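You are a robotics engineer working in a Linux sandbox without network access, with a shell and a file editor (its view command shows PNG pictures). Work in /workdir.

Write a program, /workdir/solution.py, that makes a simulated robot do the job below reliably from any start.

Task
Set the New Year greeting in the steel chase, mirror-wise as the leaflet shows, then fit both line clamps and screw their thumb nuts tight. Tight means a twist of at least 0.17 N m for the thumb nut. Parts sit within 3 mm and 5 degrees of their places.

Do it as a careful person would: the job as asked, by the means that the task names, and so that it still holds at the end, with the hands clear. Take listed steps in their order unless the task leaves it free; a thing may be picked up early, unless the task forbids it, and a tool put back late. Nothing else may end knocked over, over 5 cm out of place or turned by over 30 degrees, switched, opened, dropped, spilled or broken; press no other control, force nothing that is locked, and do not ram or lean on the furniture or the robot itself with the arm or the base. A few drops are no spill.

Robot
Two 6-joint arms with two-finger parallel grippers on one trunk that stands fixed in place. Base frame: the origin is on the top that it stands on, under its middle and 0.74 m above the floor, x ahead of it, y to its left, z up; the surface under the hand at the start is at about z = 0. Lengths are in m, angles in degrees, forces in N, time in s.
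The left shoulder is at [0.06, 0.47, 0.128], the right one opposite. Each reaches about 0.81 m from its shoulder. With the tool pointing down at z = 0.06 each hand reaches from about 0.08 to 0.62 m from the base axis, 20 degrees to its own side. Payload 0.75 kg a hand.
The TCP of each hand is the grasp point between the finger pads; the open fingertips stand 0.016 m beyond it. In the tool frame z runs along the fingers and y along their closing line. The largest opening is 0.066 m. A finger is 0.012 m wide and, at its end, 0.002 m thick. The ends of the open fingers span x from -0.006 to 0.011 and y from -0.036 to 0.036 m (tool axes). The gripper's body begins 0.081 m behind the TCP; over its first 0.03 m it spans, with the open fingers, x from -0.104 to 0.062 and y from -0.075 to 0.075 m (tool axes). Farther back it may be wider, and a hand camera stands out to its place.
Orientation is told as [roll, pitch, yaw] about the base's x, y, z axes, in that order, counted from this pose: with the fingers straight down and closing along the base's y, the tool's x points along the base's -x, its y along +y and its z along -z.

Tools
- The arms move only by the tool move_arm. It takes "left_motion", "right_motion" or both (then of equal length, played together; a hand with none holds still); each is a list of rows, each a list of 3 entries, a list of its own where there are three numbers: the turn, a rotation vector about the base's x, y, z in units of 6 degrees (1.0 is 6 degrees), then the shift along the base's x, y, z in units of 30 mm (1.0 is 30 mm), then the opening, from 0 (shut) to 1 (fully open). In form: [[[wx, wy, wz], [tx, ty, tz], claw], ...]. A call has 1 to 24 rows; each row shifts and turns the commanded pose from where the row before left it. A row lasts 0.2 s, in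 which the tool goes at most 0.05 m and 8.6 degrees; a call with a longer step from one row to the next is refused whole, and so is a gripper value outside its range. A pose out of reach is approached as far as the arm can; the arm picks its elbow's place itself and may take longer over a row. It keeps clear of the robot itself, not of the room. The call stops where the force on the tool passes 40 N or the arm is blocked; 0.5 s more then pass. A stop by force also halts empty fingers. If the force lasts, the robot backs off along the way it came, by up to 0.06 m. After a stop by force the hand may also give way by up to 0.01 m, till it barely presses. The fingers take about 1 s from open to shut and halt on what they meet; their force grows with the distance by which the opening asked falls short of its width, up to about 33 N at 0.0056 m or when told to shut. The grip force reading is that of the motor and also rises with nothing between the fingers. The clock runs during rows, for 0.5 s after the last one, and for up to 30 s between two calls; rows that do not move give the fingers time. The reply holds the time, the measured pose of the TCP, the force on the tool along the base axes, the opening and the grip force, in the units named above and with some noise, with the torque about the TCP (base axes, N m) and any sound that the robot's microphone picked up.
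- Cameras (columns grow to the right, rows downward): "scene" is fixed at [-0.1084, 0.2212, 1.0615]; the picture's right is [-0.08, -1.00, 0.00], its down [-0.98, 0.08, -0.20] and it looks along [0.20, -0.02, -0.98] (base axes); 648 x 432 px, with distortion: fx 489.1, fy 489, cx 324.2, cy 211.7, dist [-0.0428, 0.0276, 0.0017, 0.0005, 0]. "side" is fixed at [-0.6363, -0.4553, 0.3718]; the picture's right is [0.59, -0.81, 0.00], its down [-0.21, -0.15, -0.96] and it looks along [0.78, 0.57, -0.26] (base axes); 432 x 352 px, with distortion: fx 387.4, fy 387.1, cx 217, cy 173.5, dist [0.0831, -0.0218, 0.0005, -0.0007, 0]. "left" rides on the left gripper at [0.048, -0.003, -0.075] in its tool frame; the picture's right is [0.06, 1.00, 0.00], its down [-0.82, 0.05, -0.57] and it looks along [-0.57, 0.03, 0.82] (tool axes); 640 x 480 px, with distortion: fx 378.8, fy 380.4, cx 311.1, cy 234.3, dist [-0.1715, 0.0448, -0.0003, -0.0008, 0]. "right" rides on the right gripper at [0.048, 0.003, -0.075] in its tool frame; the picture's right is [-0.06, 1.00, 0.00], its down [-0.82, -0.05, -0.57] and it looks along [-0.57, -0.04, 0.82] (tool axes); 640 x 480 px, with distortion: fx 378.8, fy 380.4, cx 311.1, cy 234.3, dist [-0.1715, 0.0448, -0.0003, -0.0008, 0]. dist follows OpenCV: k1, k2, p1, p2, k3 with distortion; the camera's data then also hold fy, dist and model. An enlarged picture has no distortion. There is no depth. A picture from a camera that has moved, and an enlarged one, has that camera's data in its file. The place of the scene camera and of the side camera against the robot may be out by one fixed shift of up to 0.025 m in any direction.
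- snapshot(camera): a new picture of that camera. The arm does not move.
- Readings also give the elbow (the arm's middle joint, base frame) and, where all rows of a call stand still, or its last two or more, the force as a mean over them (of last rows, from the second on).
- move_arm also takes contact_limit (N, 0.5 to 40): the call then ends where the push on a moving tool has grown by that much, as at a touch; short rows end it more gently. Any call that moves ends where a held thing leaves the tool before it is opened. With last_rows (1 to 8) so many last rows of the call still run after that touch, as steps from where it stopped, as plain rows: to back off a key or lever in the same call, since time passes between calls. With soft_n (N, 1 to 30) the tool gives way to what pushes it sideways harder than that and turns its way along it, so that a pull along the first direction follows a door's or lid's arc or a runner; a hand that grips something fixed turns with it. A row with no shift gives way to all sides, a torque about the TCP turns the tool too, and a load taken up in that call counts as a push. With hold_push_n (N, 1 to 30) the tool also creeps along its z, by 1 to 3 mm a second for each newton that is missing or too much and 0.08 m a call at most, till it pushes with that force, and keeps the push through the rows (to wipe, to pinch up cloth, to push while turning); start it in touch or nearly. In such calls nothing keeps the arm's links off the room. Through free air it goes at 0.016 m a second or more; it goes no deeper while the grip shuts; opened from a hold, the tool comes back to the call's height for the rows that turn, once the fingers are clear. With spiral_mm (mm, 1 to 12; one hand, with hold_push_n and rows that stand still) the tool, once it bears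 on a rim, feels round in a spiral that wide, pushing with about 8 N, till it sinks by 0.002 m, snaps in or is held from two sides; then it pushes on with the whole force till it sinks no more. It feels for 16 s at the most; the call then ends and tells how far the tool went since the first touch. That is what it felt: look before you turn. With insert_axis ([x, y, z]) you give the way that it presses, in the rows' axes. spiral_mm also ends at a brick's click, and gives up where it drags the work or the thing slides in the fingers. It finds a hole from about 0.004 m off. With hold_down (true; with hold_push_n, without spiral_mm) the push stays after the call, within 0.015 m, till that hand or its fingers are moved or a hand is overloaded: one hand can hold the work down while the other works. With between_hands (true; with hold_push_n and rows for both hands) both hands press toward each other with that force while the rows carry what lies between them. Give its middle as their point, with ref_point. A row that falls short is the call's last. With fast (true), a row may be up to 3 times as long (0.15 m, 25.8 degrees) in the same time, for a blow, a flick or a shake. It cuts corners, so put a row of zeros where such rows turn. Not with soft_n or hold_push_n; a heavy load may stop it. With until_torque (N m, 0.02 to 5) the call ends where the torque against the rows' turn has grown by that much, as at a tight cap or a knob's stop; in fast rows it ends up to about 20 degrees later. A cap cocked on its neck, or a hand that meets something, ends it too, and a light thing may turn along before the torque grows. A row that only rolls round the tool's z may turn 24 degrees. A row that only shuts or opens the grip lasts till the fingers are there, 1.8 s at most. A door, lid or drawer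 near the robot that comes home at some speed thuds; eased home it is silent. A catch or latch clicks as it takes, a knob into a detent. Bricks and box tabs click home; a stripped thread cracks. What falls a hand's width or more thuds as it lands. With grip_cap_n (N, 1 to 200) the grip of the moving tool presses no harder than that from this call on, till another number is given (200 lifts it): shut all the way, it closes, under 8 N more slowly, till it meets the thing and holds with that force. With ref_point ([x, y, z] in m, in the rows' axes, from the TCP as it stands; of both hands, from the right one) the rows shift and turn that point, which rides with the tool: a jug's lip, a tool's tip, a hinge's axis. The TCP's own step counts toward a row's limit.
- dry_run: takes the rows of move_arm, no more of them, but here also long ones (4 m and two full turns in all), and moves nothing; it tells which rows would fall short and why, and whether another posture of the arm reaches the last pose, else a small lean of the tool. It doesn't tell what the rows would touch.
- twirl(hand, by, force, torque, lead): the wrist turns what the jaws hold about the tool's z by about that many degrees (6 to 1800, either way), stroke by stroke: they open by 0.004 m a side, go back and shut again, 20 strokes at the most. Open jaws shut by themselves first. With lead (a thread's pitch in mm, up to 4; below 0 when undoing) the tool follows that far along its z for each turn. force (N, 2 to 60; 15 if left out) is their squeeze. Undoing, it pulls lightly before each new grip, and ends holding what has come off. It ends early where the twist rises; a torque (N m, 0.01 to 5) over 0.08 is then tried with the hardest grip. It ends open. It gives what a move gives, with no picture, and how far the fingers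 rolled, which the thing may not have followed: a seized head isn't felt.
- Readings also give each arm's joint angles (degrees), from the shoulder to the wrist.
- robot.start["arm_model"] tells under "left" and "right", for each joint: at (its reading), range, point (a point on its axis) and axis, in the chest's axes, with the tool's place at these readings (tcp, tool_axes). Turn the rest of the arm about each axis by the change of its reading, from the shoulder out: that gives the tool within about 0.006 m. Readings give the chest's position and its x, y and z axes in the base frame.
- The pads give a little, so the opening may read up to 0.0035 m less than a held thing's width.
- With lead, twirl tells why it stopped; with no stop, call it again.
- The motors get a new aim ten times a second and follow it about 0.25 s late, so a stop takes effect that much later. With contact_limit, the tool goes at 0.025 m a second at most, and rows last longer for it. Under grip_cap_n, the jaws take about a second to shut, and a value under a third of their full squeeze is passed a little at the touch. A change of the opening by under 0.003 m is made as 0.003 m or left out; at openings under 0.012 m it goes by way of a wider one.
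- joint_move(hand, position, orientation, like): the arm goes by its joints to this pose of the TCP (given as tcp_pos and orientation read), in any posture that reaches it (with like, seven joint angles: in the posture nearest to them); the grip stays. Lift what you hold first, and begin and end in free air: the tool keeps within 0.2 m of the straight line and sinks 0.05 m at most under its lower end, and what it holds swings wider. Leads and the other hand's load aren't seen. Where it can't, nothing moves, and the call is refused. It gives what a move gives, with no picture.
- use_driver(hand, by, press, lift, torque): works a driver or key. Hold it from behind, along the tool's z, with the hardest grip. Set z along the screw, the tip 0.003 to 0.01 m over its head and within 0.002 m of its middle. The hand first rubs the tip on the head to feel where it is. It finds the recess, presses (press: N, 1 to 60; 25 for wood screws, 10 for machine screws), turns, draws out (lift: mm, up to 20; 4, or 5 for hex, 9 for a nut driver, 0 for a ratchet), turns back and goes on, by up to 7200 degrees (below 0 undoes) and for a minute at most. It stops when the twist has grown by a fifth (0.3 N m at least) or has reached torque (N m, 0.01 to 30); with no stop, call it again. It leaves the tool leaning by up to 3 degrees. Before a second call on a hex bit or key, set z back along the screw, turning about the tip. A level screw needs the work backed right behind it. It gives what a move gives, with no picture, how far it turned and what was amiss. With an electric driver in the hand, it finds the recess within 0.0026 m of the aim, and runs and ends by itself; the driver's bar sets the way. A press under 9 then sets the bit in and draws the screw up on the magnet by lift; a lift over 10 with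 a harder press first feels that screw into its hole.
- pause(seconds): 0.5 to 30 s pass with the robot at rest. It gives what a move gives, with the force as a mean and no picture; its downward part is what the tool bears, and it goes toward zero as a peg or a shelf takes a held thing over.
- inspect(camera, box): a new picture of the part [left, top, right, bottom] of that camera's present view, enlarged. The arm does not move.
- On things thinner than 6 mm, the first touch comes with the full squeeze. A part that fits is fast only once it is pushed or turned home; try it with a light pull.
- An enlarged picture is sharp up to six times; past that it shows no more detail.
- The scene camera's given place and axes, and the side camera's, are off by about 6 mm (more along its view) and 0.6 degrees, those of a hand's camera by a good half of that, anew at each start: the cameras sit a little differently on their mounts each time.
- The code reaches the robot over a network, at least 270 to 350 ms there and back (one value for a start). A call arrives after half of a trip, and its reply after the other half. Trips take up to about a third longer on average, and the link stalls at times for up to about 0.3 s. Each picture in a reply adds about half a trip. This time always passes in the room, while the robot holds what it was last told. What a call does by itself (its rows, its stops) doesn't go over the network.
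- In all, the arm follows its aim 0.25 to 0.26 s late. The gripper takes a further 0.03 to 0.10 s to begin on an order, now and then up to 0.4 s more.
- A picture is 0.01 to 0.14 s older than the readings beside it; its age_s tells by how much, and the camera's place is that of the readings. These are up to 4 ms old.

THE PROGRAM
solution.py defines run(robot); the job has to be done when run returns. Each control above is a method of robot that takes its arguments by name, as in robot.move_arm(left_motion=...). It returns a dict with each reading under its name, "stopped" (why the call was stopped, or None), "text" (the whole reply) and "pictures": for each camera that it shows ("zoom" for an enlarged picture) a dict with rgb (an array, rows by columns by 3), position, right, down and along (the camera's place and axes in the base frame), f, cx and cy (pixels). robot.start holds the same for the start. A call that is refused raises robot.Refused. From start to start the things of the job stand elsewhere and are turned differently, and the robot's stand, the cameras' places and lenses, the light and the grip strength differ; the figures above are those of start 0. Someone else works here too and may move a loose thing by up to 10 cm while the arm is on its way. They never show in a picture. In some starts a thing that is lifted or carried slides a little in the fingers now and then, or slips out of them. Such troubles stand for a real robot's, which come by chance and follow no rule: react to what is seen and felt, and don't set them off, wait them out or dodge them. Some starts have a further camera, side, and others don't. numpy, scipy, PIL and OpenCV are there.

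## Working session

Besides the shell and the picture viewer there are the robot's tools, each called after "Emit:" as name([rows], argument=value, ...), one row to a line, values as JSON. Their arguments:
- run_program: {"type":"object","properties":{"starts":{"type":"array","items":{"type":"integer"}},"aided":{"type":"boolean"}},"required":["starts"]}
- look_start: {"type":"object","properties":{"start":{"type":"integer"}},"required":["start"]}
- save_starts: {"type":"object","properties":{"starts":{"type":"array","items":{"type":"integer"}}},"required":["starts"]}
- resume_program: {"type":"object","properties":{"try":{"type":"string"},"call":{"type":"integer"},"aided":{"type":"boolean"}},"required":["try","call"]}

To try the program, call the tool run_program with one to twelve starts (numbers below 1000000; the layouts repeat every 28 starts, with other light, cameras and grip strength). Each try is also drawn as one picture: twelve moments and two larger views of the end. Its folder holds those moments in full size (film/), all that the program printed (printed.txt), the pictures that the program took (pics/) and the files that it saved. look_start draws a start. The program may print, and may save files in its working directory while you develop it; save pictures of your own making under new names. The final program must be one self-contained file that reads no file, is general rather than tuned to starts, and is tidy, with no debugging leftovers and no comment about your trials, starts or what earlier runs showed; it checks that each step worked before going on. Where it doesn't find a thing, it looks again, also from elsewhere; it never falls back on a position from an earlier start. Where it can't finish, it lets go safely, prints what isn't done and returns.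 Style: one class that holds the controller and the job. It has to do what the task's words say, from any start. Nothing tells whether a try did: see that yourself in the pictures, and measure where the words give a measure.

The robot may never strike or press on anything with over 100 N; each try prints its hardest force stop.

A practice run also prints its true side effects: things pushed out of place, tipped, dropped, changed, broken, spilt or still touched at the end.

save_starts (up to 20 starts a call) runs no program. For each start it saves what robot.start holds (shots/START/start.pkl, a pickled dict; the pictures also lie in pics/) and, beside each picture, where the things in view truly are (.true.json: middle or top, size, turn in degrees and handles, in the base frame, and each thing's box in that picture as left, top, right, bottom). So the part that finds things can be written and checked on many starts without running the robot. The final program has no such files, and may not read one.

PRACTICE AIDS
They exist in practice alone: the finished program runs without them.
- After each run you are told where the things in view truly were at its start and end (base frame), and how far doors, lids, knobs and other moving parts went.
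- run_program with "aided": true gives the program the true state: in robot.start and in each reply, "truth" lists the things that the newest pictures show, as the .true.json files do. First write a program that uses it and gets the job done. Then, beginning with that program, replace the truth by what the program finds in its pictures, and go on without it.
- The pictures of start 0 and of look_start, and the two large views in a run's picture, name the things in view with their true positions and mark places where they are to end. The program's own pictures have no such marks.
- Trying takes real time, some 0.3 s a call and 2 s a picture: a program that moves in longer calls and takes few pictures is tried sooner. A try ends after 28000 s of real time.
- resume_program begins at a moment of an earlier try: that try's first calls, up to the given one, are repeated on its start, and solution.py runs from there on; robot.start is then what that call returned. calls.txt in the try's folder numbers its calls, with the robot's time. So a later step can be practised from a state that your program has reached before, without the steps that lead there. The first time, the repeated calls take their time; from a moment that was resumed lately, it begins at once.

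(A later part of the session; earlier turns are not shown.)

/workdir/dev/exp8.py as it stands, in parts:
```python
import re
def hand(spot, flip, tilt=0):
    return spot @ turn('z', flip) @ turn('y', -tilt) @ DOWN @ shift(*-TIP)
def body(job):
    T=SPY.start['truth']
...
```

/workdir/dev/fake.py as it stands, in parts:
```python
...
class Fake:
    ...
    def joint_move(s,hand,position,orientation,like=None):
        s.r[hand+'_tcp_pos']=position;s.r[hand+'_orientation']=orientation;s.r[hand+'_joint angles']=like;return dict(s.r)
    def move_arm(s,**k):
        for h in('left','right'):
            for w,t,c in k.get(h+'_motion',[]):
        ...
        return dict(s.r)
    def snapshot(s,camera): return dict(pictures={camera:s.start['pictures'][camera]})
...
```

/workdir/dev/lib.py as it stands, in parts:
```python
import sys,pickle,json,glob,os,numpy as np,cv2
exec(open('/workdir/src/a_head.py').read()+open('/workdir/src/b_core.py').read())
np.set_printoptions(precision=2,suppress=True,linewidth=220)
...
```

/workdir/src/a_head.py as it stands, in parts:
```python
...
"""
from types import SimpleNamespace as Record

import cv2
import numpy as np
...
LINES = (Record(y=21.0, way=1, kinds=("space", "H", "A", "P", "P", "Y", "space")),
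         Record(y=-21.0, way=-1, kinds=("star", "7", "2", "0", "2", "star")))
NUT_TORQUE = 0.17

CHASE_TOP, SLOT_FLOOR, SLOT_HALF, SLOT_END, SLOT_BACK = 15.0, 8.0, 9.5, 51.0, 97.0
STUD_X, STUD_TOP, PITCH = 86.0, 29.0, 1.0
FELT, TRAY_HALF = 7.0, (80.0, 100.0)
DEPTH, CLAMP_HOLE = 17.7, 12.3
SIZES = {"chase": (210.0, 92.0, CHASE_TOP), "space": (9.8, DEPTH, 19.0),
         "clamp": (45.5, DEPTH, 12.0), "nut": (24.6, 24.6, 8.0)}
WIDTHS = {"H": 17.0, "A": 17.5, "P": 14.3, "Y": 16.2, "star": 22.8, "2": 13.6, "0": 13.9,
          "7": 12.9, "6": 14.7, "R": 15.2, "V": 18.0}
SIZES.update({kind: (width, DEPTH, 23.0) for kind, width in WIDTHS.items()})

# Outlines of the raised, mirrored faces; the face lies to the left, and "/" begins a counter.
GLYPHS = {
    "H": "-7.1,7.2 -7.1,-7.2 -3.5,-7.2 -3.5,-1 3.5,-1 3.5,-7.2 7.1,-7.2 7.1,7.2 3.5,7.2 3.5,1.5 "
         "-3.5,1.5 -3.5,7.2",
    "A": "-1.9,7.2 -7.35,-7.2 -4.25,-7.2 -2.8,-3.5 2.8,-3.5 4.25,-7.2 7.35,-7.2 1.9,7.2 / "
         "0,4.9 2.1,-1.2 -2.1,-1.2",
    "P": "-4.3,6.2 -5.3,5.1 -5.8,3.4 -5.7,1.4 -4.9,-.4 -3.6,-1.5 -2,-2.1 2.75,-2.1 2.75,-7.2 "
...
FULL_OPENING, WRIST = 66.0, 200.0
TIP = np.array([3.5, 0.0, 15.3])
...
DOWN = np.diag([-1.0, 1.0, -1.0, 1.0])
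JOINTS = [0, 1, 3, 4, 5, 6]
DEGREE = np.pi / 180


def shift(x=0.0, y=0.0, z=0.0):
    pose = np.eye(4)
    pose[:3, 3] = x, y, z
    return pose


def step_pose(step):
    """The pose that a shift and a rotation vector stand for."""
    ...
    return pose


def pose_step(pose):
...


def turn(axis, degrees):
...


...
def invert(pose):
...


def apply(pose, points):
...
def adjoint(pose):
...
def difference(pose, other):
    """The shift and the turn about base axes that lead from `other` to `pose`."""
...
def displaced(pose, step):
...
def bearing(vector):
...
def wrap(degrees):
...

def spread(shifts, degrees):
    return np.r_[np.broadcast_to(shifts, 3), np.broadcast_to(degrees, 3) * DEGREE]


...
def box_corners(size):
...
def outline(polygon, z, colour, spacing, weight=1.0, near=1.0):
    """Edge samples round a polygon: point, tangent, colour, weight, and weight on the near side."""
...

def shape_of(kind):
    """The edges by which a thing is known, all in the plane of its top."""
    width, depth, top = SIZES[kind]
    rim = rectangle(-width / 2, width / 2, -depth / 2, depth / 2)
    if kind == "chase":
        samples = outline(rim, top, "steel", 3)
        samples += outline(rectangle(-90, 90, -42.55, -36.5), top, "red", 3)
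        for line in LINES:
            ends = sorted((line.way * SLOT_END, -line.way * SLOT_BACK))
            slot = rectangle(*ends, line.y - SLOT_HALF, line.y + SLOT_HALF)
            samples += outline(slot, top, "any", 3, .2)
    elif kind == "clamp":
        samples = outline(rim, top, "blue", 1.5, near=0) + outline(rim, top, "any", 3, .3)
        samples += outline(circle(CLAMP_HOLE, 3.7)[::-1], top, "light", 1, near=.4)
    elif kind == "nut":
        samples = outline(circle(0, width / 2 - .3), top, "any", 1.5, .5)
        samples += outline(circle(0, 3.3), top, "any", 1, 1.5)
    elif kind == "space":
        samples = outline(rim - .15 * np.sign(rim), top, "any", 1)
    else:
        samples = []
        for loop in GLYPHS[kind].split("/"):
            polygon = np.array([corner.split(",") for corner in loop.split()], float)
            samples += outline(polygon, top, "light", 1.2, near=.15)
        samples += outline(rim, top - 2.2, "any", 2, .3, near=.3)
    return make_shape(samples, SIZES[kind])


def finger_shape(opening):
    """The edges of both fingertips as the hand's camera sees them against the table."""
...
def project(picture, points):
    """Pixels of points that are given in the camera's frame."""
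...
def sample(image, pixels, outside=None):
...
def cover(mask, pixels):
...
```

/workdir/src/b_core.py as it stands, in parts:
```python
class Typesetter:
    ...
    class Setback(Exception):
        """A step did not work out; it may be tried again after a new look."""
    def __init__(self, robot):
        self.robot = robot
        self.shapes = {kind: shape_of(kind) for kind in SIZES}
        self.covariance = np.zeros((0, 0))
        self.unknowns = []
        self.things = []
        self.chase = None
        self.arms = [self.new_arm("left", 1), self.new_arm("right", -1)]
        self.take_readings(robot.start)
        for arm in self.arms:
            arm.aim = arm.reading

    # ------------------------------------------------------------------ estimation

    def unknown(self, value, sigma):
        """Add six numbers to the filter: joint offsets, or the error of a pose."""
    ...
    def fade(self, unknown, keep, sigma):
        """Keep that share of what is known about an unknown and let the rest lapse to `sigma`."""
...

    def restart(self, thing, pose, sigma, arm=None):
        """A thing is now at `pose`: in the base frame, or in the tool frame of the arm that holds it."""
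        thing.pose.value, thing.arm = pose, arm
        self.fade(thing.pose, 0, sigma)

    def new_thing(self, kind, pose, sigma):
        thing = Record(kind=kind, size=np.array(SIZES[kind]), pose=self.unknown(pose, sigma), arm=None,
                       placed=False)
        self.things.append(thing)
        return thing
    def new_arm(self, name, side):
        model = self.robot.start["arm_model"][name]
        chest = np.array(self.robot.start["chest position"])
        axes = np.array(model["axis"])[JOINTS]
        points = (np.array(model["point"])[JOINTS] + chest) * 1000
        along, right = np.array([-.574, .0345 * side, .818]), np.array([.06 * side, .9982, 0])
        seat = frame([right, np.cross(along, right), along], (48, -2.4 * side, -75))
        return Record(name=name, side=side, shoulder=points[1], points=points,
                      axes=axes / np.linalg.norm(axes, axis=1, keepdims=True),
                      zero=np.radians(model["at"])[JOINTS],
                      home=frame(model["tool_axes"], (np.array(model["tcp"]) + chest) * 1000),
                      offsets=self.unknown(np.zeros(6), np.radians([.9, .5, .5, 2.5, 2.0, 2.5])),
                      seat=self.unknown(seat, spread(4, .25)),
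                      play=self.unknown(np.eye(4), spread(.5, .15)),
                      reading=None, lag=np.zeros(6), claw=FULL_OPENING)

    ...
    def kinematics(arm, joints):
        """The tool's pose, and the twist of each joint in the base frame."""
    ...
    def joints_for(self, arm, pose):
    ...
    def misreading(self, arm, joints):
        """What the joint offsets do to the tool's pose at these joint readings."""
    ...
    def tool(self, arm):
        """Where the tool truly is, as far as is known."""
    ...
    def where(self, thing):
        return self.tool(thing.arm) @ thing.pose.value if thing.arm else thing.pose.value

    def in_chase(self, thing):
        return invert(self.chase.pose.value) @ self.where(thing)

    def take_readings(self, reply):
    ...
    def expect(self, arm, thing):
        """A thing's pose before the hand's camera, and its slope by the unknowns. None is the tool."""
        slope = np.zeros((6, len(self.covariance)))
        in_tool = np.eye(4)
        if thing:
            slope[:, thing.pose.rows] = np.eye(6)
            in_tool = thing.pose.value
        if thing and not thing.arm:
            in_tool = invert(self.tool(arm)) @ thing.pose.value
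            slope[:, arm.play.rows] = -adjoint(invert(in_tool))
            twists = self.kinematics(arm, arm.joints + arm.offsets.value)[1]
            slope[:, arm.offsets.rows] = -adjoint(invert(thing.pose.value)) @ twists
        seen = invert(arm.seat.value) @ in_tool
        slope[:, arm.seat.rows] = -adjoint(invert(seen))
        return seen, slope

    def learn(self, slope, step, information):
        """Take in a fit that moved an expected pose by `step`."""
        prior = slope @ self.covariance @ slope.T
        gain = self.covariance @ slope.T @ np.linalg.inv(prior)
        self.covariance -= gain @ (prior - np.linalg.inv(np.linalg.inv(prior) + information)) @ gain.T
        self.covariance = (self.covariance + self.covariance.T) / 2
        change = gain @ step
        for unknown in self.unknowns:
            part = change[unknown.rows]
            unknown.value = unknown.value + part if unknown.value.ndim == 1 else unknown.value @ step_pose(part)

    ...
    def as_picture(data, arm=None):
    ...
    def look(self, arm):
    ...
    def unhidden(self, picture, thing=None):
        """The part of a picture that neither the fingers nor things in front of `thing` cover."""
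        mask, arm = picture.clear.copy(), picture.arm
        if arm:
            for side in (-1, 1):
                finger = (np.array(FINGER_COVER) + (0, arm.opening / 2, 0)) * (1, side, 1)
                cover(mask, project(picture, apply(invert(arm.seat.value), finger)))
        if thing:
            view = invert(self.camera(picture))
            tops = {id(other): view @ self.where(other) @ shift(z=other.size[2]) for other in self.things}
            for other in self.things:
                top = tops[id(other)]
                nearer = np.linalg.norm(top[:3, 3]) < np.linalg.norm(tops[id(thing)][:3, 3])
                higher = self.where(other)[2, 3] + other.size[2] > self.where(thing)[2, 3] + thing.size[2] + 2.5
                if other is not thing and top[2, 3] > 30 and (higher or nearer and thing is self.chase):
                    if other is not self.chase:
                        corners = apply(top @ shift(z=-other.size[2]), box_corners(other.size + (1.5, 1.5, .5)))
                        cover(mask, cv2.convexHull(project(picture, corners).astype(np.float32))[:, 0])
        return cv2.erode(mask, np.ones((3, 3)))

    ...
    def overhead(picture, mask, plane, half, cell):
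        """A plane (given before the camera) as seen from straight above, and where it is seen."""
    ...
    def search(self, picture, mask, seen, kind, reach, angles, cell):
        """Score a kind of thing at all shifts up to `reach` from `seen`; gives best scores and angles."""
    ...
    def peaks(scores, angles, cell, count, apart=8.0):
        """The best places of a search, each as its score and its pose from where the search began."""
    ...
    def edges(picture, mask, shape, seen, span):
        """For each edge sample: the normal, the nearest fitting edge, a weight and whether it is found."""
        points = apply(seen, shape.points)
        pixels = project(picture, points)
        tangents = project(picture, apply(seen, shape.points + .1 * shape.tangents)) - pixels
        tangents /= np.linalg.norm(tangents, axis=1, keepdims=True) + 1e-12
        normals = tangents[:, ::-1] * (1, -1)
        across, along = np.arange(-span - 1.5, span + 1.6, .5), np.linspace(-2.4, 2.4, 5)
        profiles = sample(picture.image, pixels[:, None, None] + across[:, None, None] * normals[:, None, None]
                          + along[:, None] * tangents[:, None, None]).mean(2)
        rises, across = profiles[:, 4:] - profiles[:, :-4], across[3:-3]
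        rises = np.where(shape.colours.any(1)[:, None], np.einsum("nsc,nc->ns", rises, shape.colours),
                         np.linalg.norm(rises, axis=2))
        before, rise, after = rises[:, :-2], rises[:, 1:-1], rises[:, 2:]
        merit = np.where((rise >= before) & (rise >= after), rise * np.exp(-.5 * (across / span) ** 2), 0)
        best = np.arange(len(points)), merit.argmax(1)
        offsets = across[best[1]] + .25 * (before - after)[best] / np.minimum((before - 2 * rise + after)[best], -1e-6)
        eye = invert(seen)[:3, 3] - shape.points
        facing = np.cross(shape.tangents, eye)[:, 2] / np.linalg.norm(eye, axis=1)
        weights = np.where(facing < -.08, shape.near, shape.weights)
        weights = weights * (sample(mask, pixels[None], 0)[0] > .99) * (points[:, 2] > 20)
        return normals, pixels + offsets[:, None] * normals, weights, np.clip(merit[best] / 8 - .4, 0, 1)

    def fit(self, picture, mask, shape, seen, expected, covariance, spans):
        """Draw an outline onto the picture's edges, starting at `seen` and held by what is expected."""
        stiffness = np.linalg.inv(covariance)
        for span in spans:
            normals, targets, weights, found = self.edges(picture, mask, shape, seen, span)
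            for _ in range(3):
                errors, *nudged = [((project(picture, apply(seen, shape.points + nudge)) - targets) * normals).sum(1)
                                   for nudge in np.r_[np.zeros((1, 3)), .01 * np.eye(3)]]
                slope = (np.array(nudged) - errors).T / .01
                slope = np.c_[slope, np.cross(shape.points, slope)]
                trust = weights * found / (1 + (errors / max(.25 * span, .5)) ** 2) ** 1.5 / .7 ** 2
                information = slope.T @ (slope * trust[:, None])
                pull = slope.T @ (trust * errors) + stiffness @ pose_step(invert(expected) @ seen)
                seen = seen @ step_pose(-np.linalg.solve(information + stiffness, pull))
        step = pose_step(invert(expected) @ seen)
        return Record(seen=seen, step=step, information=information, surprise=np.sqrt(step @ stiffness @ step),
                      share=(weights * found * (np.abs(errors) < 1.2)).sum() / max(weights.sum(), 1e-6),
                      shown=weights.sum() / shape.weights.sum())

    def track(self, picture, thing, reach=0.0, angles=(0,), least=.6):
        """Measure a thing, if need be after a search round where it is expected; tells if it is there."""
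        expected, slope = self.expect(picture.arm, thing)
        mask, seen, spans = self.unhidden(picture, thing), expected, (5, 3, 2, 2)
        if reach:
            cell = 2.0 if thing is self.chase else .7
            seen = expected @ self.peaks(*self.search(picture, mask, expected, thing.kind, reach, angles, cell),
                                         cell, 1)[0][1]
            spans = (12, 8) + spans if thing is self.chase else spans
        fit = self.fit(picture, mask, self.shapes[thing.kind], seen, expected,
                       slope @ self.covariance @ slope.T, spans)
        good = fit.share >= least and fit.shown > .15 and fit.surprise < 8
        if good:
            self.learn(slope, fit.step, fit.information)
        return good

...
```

```bash
cd /workdir && cp -r src tmp/src_v0 && python - <<'E'
s=open('src/a_head.py').read()
s=s.replace('''from types import SimpleNamespace as Record

import cv2''','''import re
from types import SimpleNamespace as Record

import cv2''')
s=s.replace('''NUT_TORQUE = 0.17

''','''NUT_TORQUE = 0.17

''')
s=s.replace('''STUD_X, STUD_TOP, PITCH = 86.0, 29.0, 1.0
FELT, TRAY_HALF = 7.0, (80.0, 100.0)
DEPTH, CLAMP_HOLE = 17.7, 12.3
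''','''STUD_X, STUD_TOP, PITCH = 86.0, 29.0, 1.0
NUT_START, NUT_SEAT = 26.5, 20.0
FELT, DEPTH, CLAMP_HOLE = 7.0, 17.7, 12.3
''')
s=s.replace('''SIZES.update({kind: (width, DEPTH, 23.0) for kind, width in WIDTHS.items()})
''','''SIZES.update({kind: (width, DEPTH, 23.0) for kind, width in WIDTHS.items()})
PIECES = [kind for kind in SIZES if kind != "chase"]
REPEATS = {"H": 180, "0": 180, "space": 180, "nut": 10}  # degrees after which a piece looks the same
GRIP_DEPTHS = {"space": 9.0, "clamp": 6.0, "nut": 6.0, **dict.fromkeys(WIDTHS, 11.0)}
''')
s=s.replace('''JOINTS = [0, 1, 3, 4, 5, 6]
DEGREE = np.pi / 180
''','''JOINTS = [0, 1, 3, 4, 5, 6]
DEGREE = np.pi / 180
CARRY, STROKE = 85.0, 320.0

# The points of the table that a survey may have to look at.
TABLE = np.mgrid[-140:660:20, -560:580:20].reshape(2, -1).T.astype(float)

# Where to try next, as x, y and turn, when a thing has landed on the rim of its slot or on its stud.
ACROSS = [(0, side * far, side * twist) for far, twist in ((2, 0), (3.5, 0), (2, 2), (2, -2)) for side in (1, -1)]
AROUND = [((2 + leg / 6) * np.cos(leg), (2 + leg / 6) * np.sin(leg), 0) for leg in range(19)]
''')
s=s.replace('''def spread(shifts, degrees):''','''def distances(points, others):
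    """How far each of `points` lies from the nearest of `others`, seen from above."""
    others = np.reshape(others, (-1, 2))
    return np.linalg.norm(np.asarray(points)[..., None, :2] - others, axis=-1).min(-1, initial=1000)


def spread(shifts, degrees):''')
s=s.replace('''        for loop in GLYPHS[kind].split("/"):
            polygon = np.array([corner.split(",") for corner in loop.split()], float)
            samples += outline(polygon, top, "light", 1.2, near=.15)
''','''        for polygon in glyph_loops(kind):
            samples += outline(polygon, top, "light", 1.2, near=.15)
''')
s=s.replace('''def shape_of(kind):''','''def glyph_loops(kind):
    return [np.array([corner.split(",") for corner in loop.split()], float) for loop in GLYPHS[kind].split("/")]


def glyph_picture(kind, half, cell):
    fine = np.zeros((4 * (2 * half + 1),) * 2, np.float32)
    cv2.fillPoly(fine, [np.round((loop / cell + half) * 4 + 1.5).astype(np.int32) for loop in glyph_loops(kind)], 1)
    return cv2.GaussianBlur(cv2.resize(fine, None, fx=.25, fy=.25, interpolation=cv2.INTER_AREA), (0, 0), 1)


def shape_of(kind):''')
s=s.rstrip('\n')+'''


def is_felt(colours):
    red, green, blue = np.moveaxis(colours, -1, 0)
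    return (green > 1.15 * red + 1) & (green > 1.02 * blue)


def job_steps():
    """All types, then the clamps, then the nuts, each with its place in the chase."""
    types, clamps, nuts = [], [], []
    for number, line in enumerate(LINES, 1):
        edge, before = SLOT_END, None
        for kind in line.kinds:
            edge -= SIZES[kind][0] + .2
            place = shift(line.way * (edge + SIZES[kind][0] / 2), line.y, SLOT_FLOOR)
            types.append(Record(kind=kind, line=line, number=number, place=place, before=before, thing=None))
            before = types[-1]
        stud = shift(-line.way * STUD_X, line.y) @ turn("z", 90 + 90 * line.way)
        for steps, kind, place in ((clamps, "clamp", stud @ shift(-CLAMP_HOLE, 0, SLOT_FLOOR)),
                                   (nuts, "nut", stud @ shift(z=NUT_START))):
            steps.append(Record(kind=kind, line=line, number=number, place=place, before=before, thing=None))
    return types + clamps + nuts


'''
open('src/a_head.py','w').write(s)

s=open('src/b_core.py').read()
s=s.replace('''        self.things = []
        self.chase = None
''','''        self.things = []
        self.chase = self.new_thing("chase", np.eye(4), spread(1, 1))
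        self.steps = job_steps()
        self.done = 0
        self.felt = np.zeros(len(TABLE), bool)
        self.vacated, self.last_seen = [], []
''')
s=s.replace('''            arm.aim = arm.reading

    # ------------------------------------------------------------------ estimation''','''            arm.aim = arm.goal = arm.reading

    # ------------------------------------------------------------------ estimation''')
s=s.replace('''    def restart(self, thing, pose, sigma, arm=None):
        """A thing is now at `pose`: in the base frame, or in the tool frame of the arm that holds it."""
        thing.pose.value, thing.arm = pose, arm
        self.fade(thing.pose, 0, sigma)

    def new_thing(self, kind, pose, sigma):
        thing = Record(kind=kind, size=np.array(SIZES[kind]), pose=self.unknown(pose, sigma), arm=None,
                       placed=False)
''','''    def loosen(self, thing, sigma):
        """Allow for a thing's having shifted by about `sigma`."""
        self.covariance[thing.pose.rows, thing.pose.rows] += np.diag(sigma ** 2)

    def restart(self, thing, pose, sigma, carrier=None):
        """A thing is now at `pose`: in the base frame, or in that of the arm or the chase that carries it."""
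        thing.pose.value, thing.carrier = pose, carrier
        self.fade(thing.pose, 0, sigma)

    def new_thing(self, kind, pose, sigma):
        thing = Record(kind=kind, size=np.array(SIZES[kind]), pose=self.unknown(pose, sigma), carrier=None,
                       misses=0)
''')
s=s.replace('''                      reading=None, lag=np.zeros(6), claw=FULL_OPENING)''','''                      reading=None, lag=np.zeros(6), claw=FULL_OPENING, parked=False)''')
s=s.replace('''        return self.tool(thing.arm) @ thing.pose.value if thing.arm else thing.pose.value
''','''        if thing.carrier is None:
            return thing.pose.value
        return (self.where(self.chase) if thing.carrier is self.chase else self.tool(thing.carrier)) @ thing.pose.value

    def held(self, arm):
        return next((thing for thing in self.things if thing.carrier is arm), None)

    def loose(self):
        return [thing for thing in self.things if thing.carrier is None and thing is not self.chase]
''')
s=s.replace("return invert(self.chase.pose.value) @ self.where(thing)","return invert(self.where(self.chase)) @ self.where(thing)")
s=s.replace('''        if thing and not thing.arm:
            in_tool = invert(self.tool(arm)) @ thing.pose.value
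            slope[:, arm.play.rows] = -adjoint(invert(in_tool))
            twists = self.kinematics(arm, arm.joints + arm.offsets.value)[1]
            slope[:, arm.offsets.rows] = -adjoint(invert(thing.pose.value)) @ twists
''','''        if thing and thing.carrier is self.chase:
            slope[:, self.chase.pose.rows] = adjoint(invert(thing.pose.value))
        if thing and thing.carrier is not arm:
            in_tool = invert(self.tool(arm)) @ self.where(thing)
            slope[:, arm.play.rows] = -adjoint(invert(in_tool))
            twists = self.kinematics(arm, arm.joints + arm.offsets.value)[1]
            slope[:, arm.offsets.rows] = -adjoint(invert(self.where(thing))) @ twists
''')
s=s.replace('''    def learn(self, slope, step, information):
        """Take in a fit that moved an expected pose by `step`."""
        prior = slope @ self.covariance @ slope.T
        gain = self.covariance @ slope.T @ np.linalg.inv(prior)
        self.covariance -= gain @ (prior - np.linalg.inv(np.linalg.inv(prior) + information)) @ gain.T
        self.covariance = (self.covariance + self.covariance.T) / 2
        change = gain @ step
''','''    def learn(self, slope, prior, fit):
        """Take in a fit that moved an expected pose, which was uncertain by `prior`."""
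        gain = self.covariance @ slope.T @ np.linalg.inv(prior)
        self.covariance -= gain @ (prior - np.linalg.inv(np.linalg.inv(prior) + fit.information)) @ gain.T
        self.covariance = (self.covariance + self.covariance.T) / 2
        change = gain @ fit.step
''')
i=s.index('        if thing:\n            view = invert');j=s.index('        return cv2.erode')
s=s[:i]+'''        if thing:
            view, level = invert(self.camera(picture)), self.where(thing)[2, 3] + thing.size[2]
            for other in self.things:
                pose = self.where(other)
                if other is not self.chase and pose[2, 3] + other.size[2] > level + 2.5:
                    corners = apply(pose, box_corners(other.size + (1.5, 1.5, .5)))
                    corners[:, 2] = np.maximum(corners[:, 2], level)
                    corners = apply(view, corners)
                    if corners[:, 2].min() > 20:
                        cover(mask, cv2.convexHull(project(picture, corners).astype(np.float32))[:, 0])
'''+s[j:]
s=s.replace('''        """For each edge sample: the normal, the nearest fitting edge, a weight and whether it is found."""''','''        """For each edge sample: its normal, the nearest fitting edge, its weight, and if it is in view and found."""''')
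s=s.replace('''        weights = np.where(facing < -.08, shape.near, shape.weights)
        weights = weights * (sample(mask, pixels[None], 0)[0] > .99) * (points[:, 2] > 20)
        return normals, pixels + offsets[:, None] * normals, weights, np.clip(merit[best] / 8 - .4, 0, 1)
''','''        shown = (sample(mask, pixels[None], 0)[0] > .99) & (points[:, 2] > 20)
        weights = np.where(facing < -.08, shape.near, shape.weights) * shown
        return normals, pixels + offsets[:, None] * normals, weights, shown, np.clip(merit[best] / 8 - .4, 0, 1)
''')
s=s.replace("normals, targets, weights, found = self.edges","normals, targets, weights, shown, found = self.edges")
s=s.replace("shown=weights.sum() / shape.weights.sum())","shown=np.average(shown, weights=shape.weights))")
s=s[:s.index('    def track(self')]+'''    def likeness(self, picture, mask, kind, seen):
        """How much the top inside a fitted outline looks like that kind of piece, up to 1."""
        width, depth, top = SIZES[kind]
        image, clear = self.overhead(picture, mask, seen @ shift(z=top), 24, .5)
        x, y = np.abs(np.meshgrid(*[np.arange(-24, 25) * .5] * 2))
        inset = .4 if kind in GLYPHS else 1.0
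        inside = (x < width / 2 - inset) & (y < depth / 2 - inset) & (clear > .99)
        if kind == "nut":
            inside &= np.abs(np.hypot(x, y) - 7.5) < 3
        if inside.sum() < 80:
            return 0.0
        if kind in GLYPHS:
            return np.nan_to_num(np.corrcoef(image[inside].sum(1), glyph_picture(kind, 24, .5)[inside])[0, 1])
        red, green, blue = colour = np.median(image[inside], 0)
        if kind == "clamp":
            return float(blue > 1.15 * red and blue > green)
        even = np.median(np.abs(image[inside] - colour)) < 2 + .06 * green
        return float(even and not is_felt(colour) and colour.min() > .72 * colour.max())

    def track(self, picture, thing, reach=0.0, angles=(0,), least=.6):
        """Measure a thing, if need be after a search round where it is expected; tells if it is there."""
        expected, slope = self.expect(picture.arm, thing)
        mask, seen, spans = self.unhidden(picture, thing), expected, (5, 3, 2, 2)
        if reach:
            cell = 2.0 if thing is self.chase else .7
            seen = expected @ self.peaks(*self.search(picture, mask, expected, thing.kind, reach, angles, cell),
                                         cell, 1)[0][1]
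            spans = (12, 8) + spans if thing is self.chase else spans
        # An outline that is a little too large or small passes for a nearer or farther thing.
        ray = np.r_[invert(expected)[:3, 3] - (0, 0, thing.size[2]), 0, 0, 0] * .3 / thing.size[:2].min()
        prior = slope @ self.covariance @ slope.T + np.outer(ray, ray) + np.diag(spread(.1, .05) ** 2)
        fit = self.fit(picture, mask, self.shapes[thing.kind], seen, expected, prior, spans)
        good = fit.share >= least and fit.shown > .15 and fit.surprise < 8
        if good and thing is not self.chase:
            good = self.likeness(picture, mask, thing.kind, fit.seen) > .6
        if good:
            self.learn(slope, prior, fit)
        return good

    def track_fingers(self, picture):
        """Measure how the camera sits on its hand by the fingertips in its picture."""
        expected, slope = self.expect(picture.arm, None)
        prior, shape = slope @ self.covariance @ slope.T, finger_shape(picture.arm.opening)
        fits = [self.fit(picture, picture.clear, shape, shift(x, y) @ expected, expected, prior,
                         (18, 12, 8, 5, 3, 2)) for x in (-2, 2) for y in (-4, 0, 4)]
        fit = max(fits, key=lambda fit: fit.share)
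        if fit.share > .8:
            self.learn(slope, prior, fit)
        return fit.share > .8

    def standing(self, picture, mask, kind, seen):
        """The upright pose of a fitted piece, on the felt, on the table or on the chase."""
        camera, top = self.camera(picture), SIZES[kind][2]
        pose, body = camera @ seen, np.ones(mask.shape, np.float32)
        cover(body, cv2.convexHull(project(picture, apply(seen, box_corners(SIZES[kind]))).astype(np.float32))[:, 0])
        ring = (cv2.erode(body, np.ones((5, 5))) > cv2.erode(body, np.ones((21, 21)))) & (mask > 0)
        levels = [0.0]
        if is_felt(picture.image[ring]).sum() > .3 * ring.sum():
            levels = [FELT]
        elif (np.abs((invert(self.where(self.chase)) @ pose)[:2, 3]) < self.chase.size[:2] / 2).all():
            levels = [SLOT_FLOOR, CHASE_TOP]
        level = min(levels, key=lambda level: abs(level - pose[2, 3]))
        ray = apply(pose, (0, 0, top)) - camera[:3, 3]
        foot = camera[:3, 3] + ray * (level + top - camera[2, 3]) / ray[2] - (0, 0, top)
        return shift(*foot) @ turn("z", bearing(pose[:3, 0]))

    def spot(self, picture, centre, reach):
        """The pieces that a picture shows within reach of a point of the table."""
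        mask, origin = self.unhidden(picture), invert(self.camera(picture)) @ shift(*centre[:2], FELT)
        prior, finds = np.diag(spread((2, 2, 3), (1, 1, 6)) ** 2), []
        for kind in PIECES:
            scores = self.search(picture, mask, origin, kind, reach, range(0, REPEATS.get(kind, 360), 10), 1.0)
            for score, place in self.peaks(*scores, 1.0, 8):
                if score < .5:
                    break
                fit = self.fit(picture, mask, self.shapes[kind], origin @ place, origin @ place, prior, (4, 3, 2, 2))
                likeness = self.likeness(picture, mask, kind, fit.seen)
                if fit.shown > .85 and fit.share > (.85 if kind == "space" else .7) and likeness > .75:
                    finds.append(Record(kind=kind, merit=score * likeness ** 2 - .3 * (kind == "space"),
                                        pose=self.standing(picture, mask, kind, fit.seen)))
        kept = []
        for find in sorted(finds, key=lambda find: -find.merit):
            if distances(find.pose[:3, 3], [other.pose[:2, 3] for other in kept]) > 10:
                kept.append(find)
        return kept

    # ------------------------------------------------------------------ moving

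    def command_for(self, arm, goal):
        """What has to be commanded for the tool to come to `goal`."""
        joints = self.joints_for(arm, goal) - arm.offsets.value
        return displaced(invert(self.misreading(arm, joints)) @ goal @ invert(arm.play.value), arm.lag)

    @staticmethod
    def path(arm, start, end, pace):
        """Poses from `start` to `end` that sweep round the shoulder and keep the wrist within its range."""
        ends, leans = [], []
        for pose in (start, end):
            out, heading = pose[:3, 3] - arm.shoulder, bearing(-pose[:3, 0])
            ends.append(np.array([np.hypot(*out[:2]), bearing(out), out[2], wrap(heading - bearing(out))]))
            leans.append(turn("z", -heading) @ pose)
        change, lean = ends[1] - ends[0], difference(leans[1], leans[0])[3:]
        length = np.linalg.norm(change[:3] * (1, max(ends[0][0], ends[1][0]) * DEGREE, 1))
        count = int(max(length / pace, (abs(change[1] + change[3]) + np.linalg.norm(lean) / DEGREE) / 8.3)) + 1
        poses = []
        for part in np.linspace(0, 1, count + 1):
            radius, azimuth, height, roll = ends[0] + part * change
            poses.append(turn("z", azimuth + roll) @ step_pose(np.r_[0, 0, 0, part * lean]) @ leans[0])
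            poses[-1][:3, 3] = arm.shoulder + apply(turn("z", azimuth), (radius, 0, height))
        return poses

    @staticmethod
    def row(arm, step):
        return [(step[3:] / DEGREE / 6).tolist(), (step[:3] / 30).tolist(), arm.claw / FULL_OPENING]

    def play(self, arm, poses, **options):
        """Command poses, one a row; tells by the reply whether the stop that `options` ask for came."""
        rows = [self.row(arm, difference(after, before)) for before, after in zip([arm.aim] + poses, poses)]
        arm.aim, arm.parked = poses[-1], False
        for first in range(0, len(rows), 24):
            reply = self.robot.move_arm(**{arm.name + "_motion": rows[first:first + 24]}, **options)
            self.take_readings(reply)
            if reply["stopped"]:
                arm.aim, arm.goal = arm.reading, self.tool(arm)
                break
        if self.held(arm) and arm.opening < 6:
            raise self.Setback(f"the {self.held(arm).kind} slipped out")
        if reply["stopped"] and not (options and "torque" in reply["stopped"]):
            raise self.Setback(reply["stopped"])
        return reply

    def move(self, arm, *goals, pace=15.0, rest=0):
        """Go through true tool poses, `pace` millimetres a row, and stand still for `rest` rows."""
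        poses = [arm.aim]
        for goal in goals:
            poses += self.path(arm, poses[-1], self.command_for(arm, goal), pace)[1:]
        arm.goal = goals[-1]
        return self.play(arm, poses[1:] + poses[-1:] * rest)

    def descend(self, arm, goal, heights):
        """Come down to `goal` through free air in stages, making up for the arm's lag at each."""
        for height in heights:
            self.move(arm, shift(z=height) @ goal, pace=10)
            error = difference(arm.goal, self.tool(arm))
            if np.linalg.norm(error[:3]) > 20:
                self.rise(arm)
                self.jump(arm, arm.goal)
                raise self.Setback(f"the {arm.name} arm fell short")
            arm.lag = np.clip(arm.lag + .8 * error, -spread(15, 4), spread(15, 4))

    def jump(self, arm, goal):
        """Go by the joints, which also tells for certain what the arm's command is."""
        aim = self.command_for(arm, goal)
        angles = Rotation.from_matrix((aim @ DOWN)[:3, :3]).as_euler("xyz", True)
        like = np.insert(np.degrees(self.joints_for(arm, aim)), 2, 0)
        self.take_readings(self.robot.joint_move(hand=arm.name, position=(aim[:3, 3] / 1000).tolist(),
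                                                 orientation=angles.tolist(), like=like.tolist()))
        arm.aim, arm.goal = aim, goal

    def grip(self, arm, opening):
        arm.claw = opening
        self.play(arm, [arm.aim])

    def rise(self, arm, height=CARRY):
        if arm.goal[2, 3] < height - 1:
            self.move(arm, shift(z=height - arm.goal[2, 3]) @ arm.goal)

    def park(self, arm):
        if not arm.parked:
            self.rise(arm, 150)
            self.jump(arm, shift(330, 440 * arm.side, 160) @ DOWN)
            arm.parked = True

    def make_room(self, arm):
        self.park(self.arms[arm is self.arms[0]])

    def travel(self, arm, goal):
        """Go to `goal`, or above it, at a height that clears everything on the table."""
        self.make_room(arm)
        self.rise(arm)
        self.move(arm, shift(z=max(CARRY - goal[2, 3], 0)) @ goal, pace=30 if self.held(arm) else 45)

    def strain(self, arm, goal):
        """How awkward it is for an arm to come down to a pose; infinite beyond the joints' ranges."""
        wrist = apply(goal, (0, 0, -WRIST)) + (0, 0, max(CARRY - goal[2, 3], 0)) - arm.shoulder
        roll = abs(wrap(bearing(-goal[:3, 0]) - bearing(goal[:3, 3] - arm.shoulder)))
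        if np.linalg.norm(wrist) > 592 or roll > 166:
            return np.inf
        return (max(np.linalg.norm(wrist) - 530, 0) / 20 + max(210 - np.hypot(*wrist[:2]), 0) / 40
                + max(roll - 90, 0) / 60)

    def reaches(self, arm, *goals):
        """Ask the robot whether the arm gets down to these poses without meeting itself."""
        if max(self.strain(arm, goal) for goal in goals) == np.inf:
            return False
        self.make_room(arm)
        rows, start = [], arm.aim
        for goal in goals:
            for end in (self.command_for(arm, shift(z=height) @ goal) for height in (30, -4)):
                poses = self.path(arm, start, end, 1000)
                rows.append(self.row(arm, sum(map(difference, poses[1:], poses))))
                start = end
        short = re.search(r"short: row ([\\d, ]+)", self.robot.dry_run(**{arm.name + "_motion": rows})["text"])
        return not short or all(int(row) % 2 for row in re.findall(r"\\d+", short[1]))

'''
open('src/b_core.py','w').write(s)
E
cat > src/c_job.py <<'E'
    # ------------------------------------------------------------------ finding the things

    def view(self, arm, point, height=105.0, twist=0.0):
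        """Take a picture with a point of the table well before the hand's camera."""
        heading = bearing(point[:2] - arm.shoulder[:2]) + twist
        for swing, back in ((0, 45), (0, 10), (0, 110), (70, 45), (-70, 45), (130, 45), (-130, 45)):
            goal = shift(*point[:2], height) @ turn("z", heading + swing) @ shift(-back) @ DOWN
            if self.reaches(arm, goal):
                arm.claw = arm.claw if self.held(arm) else FULL_OPENING
                self.travel(arm, goal)
                self.move(arm, goal, rest=1)
                return self.look(arm)
        raise self.Setback("a part of the table is out of sight")

    def nearest_arm(self, point):
        return min(self.arms, key=lambda arm: distances(point, arm.shoulder[:2]))

    def note_felt(self, picture):
        """Mark the points of the table where a picture shows the felt of a tray."""
        points = apply(invert(self.camera(picture)), np.c_[TABLE, np.full(len(TABLE), FELT)])
        pixels = project(picture, points)[None]
        shown = (sample(self.unhidden(picture), pixels, 0)[0] > .99) & (points[:, 2] > 20)
        self.felt |= shown & is_felt(sample(cv2.blur(picture.image, (5, 5)), pixels)[0])

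    def overviews(self):
        """Wide pictures of the table: the fixed camera's first, then the hands' from high up."""
        for arm in self.arms:
            self.park(arm)
        yield self.as_picture(self.robot.snapshot(camera="scene")["pictures"]["scene"])
        for x, y in ((200, 120), (400, 150), (50, 250)):
            for arm in self.arms:
                try:
                    yield self.view(arm, np.array([x, y * arm.side]), 240)
                except self.Setback:
                    continue

    def find_chase(self, arm=None):
        """Look for the chase all over the table, and make sure of it from close by."""
        for picture in self.overviews():
            self.note_felt(picture)
            origin = shift(250)
            scores = self.search(picture, self.unhidden(picture), invert(self.camera(picture)) @ origin, "chase",
                                 380, range(0, 360, 5), 2.5)
            for score, place in self.peaks(*scores, 2.5, 2, 60):
                self.restart(self.chase, origin @ place, spread((25, 25, .2), (.05, .05, 6)))
                if score > .3 and self.close_in(arm or self.nearest_arm(self.where(self.chase)[:3, 3])):
                    return
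        raise self.Setback("the chase is not to be found")

    def close_in(self, arm):
        """Measure the chase from three sides, and with it the errors of an arm and its camera."""
        seen = 0
        for height, twist, reach in ((130, 0, 60), (80, 35, 8), (70, -30, 8)):
            try:
                picture = self.view(arm, self.where(self.chase)[:3, 3], height, twist)
            except self.Setback:
                return False
            if not seen and not self.held(arm):
                self.track_fingers(picture)
            if not self.track(picture, self.chase, reach, range(-15, 16, 3) if reach > 10 else (-2, 0, 2)):
                break
            self.note_felt(picture)
            seen += 1
        arm.calibrated = seen > 1
        return arm.calibrated

    def sight_chase(self, picture):
        """Measure the chase, which a touch or another hand may have shifted."""
        before = self.where(self.chase)
        self.loosen(self.chase, spread((.7, .7, .02), (.005, .005, .3)))
        if not self.track(picture, self.chase, 8, (-3, 0, 3)):
            self.loosen(self.chase, spread((30, 30, .02), (.005, .005, 10)))
            if not self.track(picture, self.chase, 130, range(-45, 46, 3), .7):
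                self.rise(picture.arm)
                if not self.close_in(picture.arm):
                    self.find_chase(picture.arm)
                raise self.Setback("the chase was lost from sight")
        if np.linalg.norm(difference(self.where(self.chase), before) / spread(8, 4)) > 1:
            raise self.Setback("the chase has moved")

    def adopt(self, find, thing=None):
        """Take a find for the present pose of a thing, or for a new thing."""
        sigma = spread((4, 4, .3 if find.pose[2, 3].round() == FELT else 2), (.2, .2, 4))
        if thing is None:
            thing = self.new_thing(find.kind, find.pose, sigma)
        else:
            repeat = REPEATS.get(find.kind, 360)
            turned = wrap(bearing(self.where(thing)[:3, 0]) - bearing(find.pose[:3, 0]))
            self.restart(thing, find.pose @ turn("z", repeat * round(turned / repeat)), sigma)
        thing.merit = find.merit
        return thing

    def take_stock(self, picture, centre, reach):
        """Note the pieces that a picture shows round a point."""
        for find in self.spot(picture, centre, reach):
            there = [thing for thing in self.things if thing is not self.chase
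                     and distances(self.where(thing)[:3, 3], find.pose[:2, 3]) < 11]
            if not there:
                self.adopt(find)
            elif there[0].carrier is None and there[0].merit < find.merit:
                if there[0].kind != find.kind:
                    self.forget(there.pop(0))
                self.adopt(find, *there[:1])

    def forget(self, thing):
        self.things = [other for other in self.things if other is not thing]
        for step in self.steps:
            step.thing = None if step.thing is thing else step.thing

    def lose(self, thing):
        self.last_seen = [self.where(thing)[:2, 3]]
        self.forget(thing)

    def missing(self):
        """The kinds of piece of which fewer are known than the job needs."""
        needed, known = [step.kind for step in self.steps], [thing.kind for thing in self.things]
        return sorted({kind for kind in needed if known.count(kind) < needed.count(kind)})

    def survey(self):
        """Look over the table until no piece is missing: where one was lost, the trays, then round them."""
        unseen = np.ones(len(TABLE), bool)
        centre = (self.last_seen + [self.tool(max(self.arms, key=lambda arm: not arm.parked))[:2, 3]])[0]
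        while self.missing():
            gaps = distances(TABLE, TABLE[self.felt])
            if self.last_seen:
                gaps = np.minimum(gaps + 30, distances(TABLE, self.last_seen) - 110)
            gaps = np.minimum(gaps, distances(TABLE, self.where(self.chase)[:2, 3]) / 2 + 30)
            rings = np.where(unseen, np.ceil(np.maximum(gaps - 10, 0) / 50), np.inf)
            if rings.min() > 3:
                raise self.Setback("not to be found: " + ", ".join(self.missing()))
            first = np.argmin(rings * 2000 + distances(TABLE, centre))
            centre = TABLE[(rings == rings[first]) & (distances(TABLE, TABLE[first]) < 85)].mean(0)
            try:
                picture = self.view(self.nearest_arm(centre), centre)
            except self.Setback:
                unseen &= distances(TABLE, [centre, TABLE[first]]) > 40
                continue
            self.take_stock(picture, centre, 90)
            self.note_felt(picture)
            points = apply(invert(self.camera(picture)), np.c_[TABLE, np.full(len(TABLE), 25)])
            clear = sample(cv2.erode(self.unhidden(picture), np.ones((61, 61)), borderValue=0),
                           project(picture, points)[None], 0)[0]
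            unseen &= (clear < .99) | (distances(TABLE, centre) > 80)
            unseen[first] = False
        self.last_seen = []

    def orient_symmetric(self):
        """Take pieces that look the same both ways to stand the way round that their neighbours do."""
        others = [thing for thing in self.loose() if thing.kind in GLYPHS and thing.kind not in REPEATS]
        for thing in self.loose():
            if REPEATS.get(thing.kind) == 180:
                nearest = min(others + [self.chase],
                              key=lambda other: distances(self.where(other)[:3, 3], self.where(thing)[:2, 3]))
                if self.where(thing)[:3, 0] @ self.where(nearest)[:3, 0] < 0:
                    thing.pose.value = thing.pose.value @ turn("z", 180)

    # ------------------------------------------------------------------ picking up

    @staticmethod
    def grasp(step, heading, tilt):
        """The tool's pose in the frame of a piece, with the fingertips clear of its neighbour in the line."""
        width, _, top = SIZES[step.kind]
        along = 6.0 if step.kind == "clamp" else -step.line.way * max(8 - width / 2, 0)
        tip = (0, 0, TIP[2]) if step.kind == "nut" else TIP
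        return (shift(along, 0, top - GRIP_DEPTHS[step.kind]) @ turn("z", heading) @ turn("y", -tilt)
                @ DOWN @ shift(*np.negative(tip)))

    def crowding(self, thing, goal):
        """How far the open fingers would reach into other things when the tool is at `goal`."""
        half = thing.size[1] / 2 + 5
        fingers = apply(goal, [(x, side * (half + y), TIP[2]) for x in (-3, 4, 11) for y in (0, 4) for side in (-1, 1)])
        worst = 0.0
        for other in self.things:
            if other is not thing and self.where(other)[2, 3] + other.size[2] > fingers[:, 2].min() - 1:
                inside = other.size[:2] / 2 + 2 - np.abs(apply(invert(self.where(other)), fingers)[:, :2])
                worst = max(worst, inside.min(1).max())
        return worst

    def destination(self, arm, step, grasp):
        """A step's place in the chase; a nut goes there turned so that the arm's wrist is straight."""
        if step.kind != "nut":
            return step.place
        pose = self.where(self.chase) @ step.place
        return step.place @ turn("z", bearing(pose[:3, 3] - arm.shoulder) - bearing(-(pose @ grasp)[:3, 0]))

    def grips(self, step, things, headings):
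        """All ways to take one of these things, each with what it costs."""
        tilts = [0] if step.kind == "nut" else [0, 8, -8, 16, -16, 24, -24, 32, -32]
        for thing in things:
            for heading in range(0, 360, 30) if step.kind == "nut" else headings:
                for tilt in tilts:
                    grasp = self.grasp(step, heading, tilt)
                    goal = self.where(thing) @ grasp
                    cost = abs(tilt) / 8 + (tilt < 0) * .3 + self.crowding(thing, goal) + thing.misses
                    for arm in self.arms:
                        yield Record(arm=arm, thing=thing, grasp=grasp, goal=goal,
                                     cost=cost + self.strain(arm, goal) + .2 * arm.parked)

    def best(self, options):
        """The cheapest way to take a thing that the arm can also carry out at its target."""
        for option in options:
            option.cost += self.strain(option.arm, option.target @ option.grasp)
        for option in sorted(options, key=lambda option: option.cost)[:16]:
            if option.cost < 12 and self.reaches(option.arm, option.goal, option.target @ option.grasp):
                return option
        return None

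    def fetch(self, step):
        """Pick up a piece for a step; one that no grip takes to its place is first stood elsewhere."""
        self.survey()
        things = [step.thing] if step.thing else [thing for thing in self.loose() if thing.kind == step.kind]
        options = list(self.grips(step, things, (0, 180)))
        for option in options:
            option.target = self.where(self.chase) @ self.destination(option.arm, step, option.grasp)
        option = self.best(options)
        if option:
            self.pick(option.arm, option.thing, option.grasp)
            step.thing = option.thing
            return option.arm
        heading, taken = bearing(self.where(self.chase)[:3, 0]), [self.where(thing)[:2, 3] for thing in self.loose()]
        free = [place for place in self.vacated if distances(place, taken) > 35]
        free.sort(key=lambda place: distances(place, (self.where(self.chase) @ step.place)[:2, 3]))
        option = self.best([Record(**vars(option), target=shift(*place) @ turn("z", heading))
                            for option in self.grips(step, things, (0, 90, 180, 270)) for place in free[:2]])
        if option:
            self.pick(option.arm, option.thing, option.grasp)
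            self.set_down(option.arm, option.target)
        raise self.Setback(f"no grip takes the {step.kind} straight to its place")

    def confirm(self, arm, thing):
        """Make sure from close by that a thing is what and where it is thought to be."""
        picture, before = self.look(arm), self.where(thing)
        finds = [find for find in self.spot(picture, before[:3, 3], 16) if find.kind == thing.kind]
        if finds:
            self.adopt(min(finds, key=lambda find: distances(find.pose[:3, 3], before[:2, 3])), thing)
        if not finds or not self.track(picture, thing):
            self.lose(thing)
            self.take_stock(picture, before[:3, 3], 110)
            raise self.Setback(f"the {thing.kind} is not where it was")
        if np.linalg.norm(difference(self.where(thing), before) / spread(15, 15)) > 1:
            raise self.Setback(f"the {thing.kind} has been moved")

    def arrive(self, arm, goal, slack, retreat):
        """Bring the open hand down to `goal`, going up again by `retreat` while it is off by over `slack`."""
        for _ in range(3):
            self.descend(arm, goal, [0])
            if (np.abs((invert(goal) @ self.tool(arm))[:3, 3]) < slack).all():
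                return
            self.move(arm, shift(z=retreat + 12) @ goal, shift(z=retreat) @ goal)
        raise self.Setback("the fingers do not get into place")

    def pick(self, arm, thing, grasp):
        width = np.abs(grasp[:2, 1]) @ thing.size[:2] if thing.kind != "nut" else thing.size[0]
        clear = GRIP_DEPTHS[thing.kind] + 5
        arm.claw = width + 11
        self.travel(arm, self.where(thing) @ grasp)
        self.descend(arm, self.where(thing) @ grasp, [30])
        self.confirm(arm, thing)
        self.descend(arm, self.where(thing) @ grasp, [clear])
        if not self.track(self.look(arm), thing):
            raise self.Setback(f"the {thing.kind} has been moved")
        thing.misses += 1
        self.arrive(arm, self.where(thing) @ grasp, (2.5, 3, 2.5), clear)
        self.track(self.look(arm), thing)
        self.grip(arm, 0)
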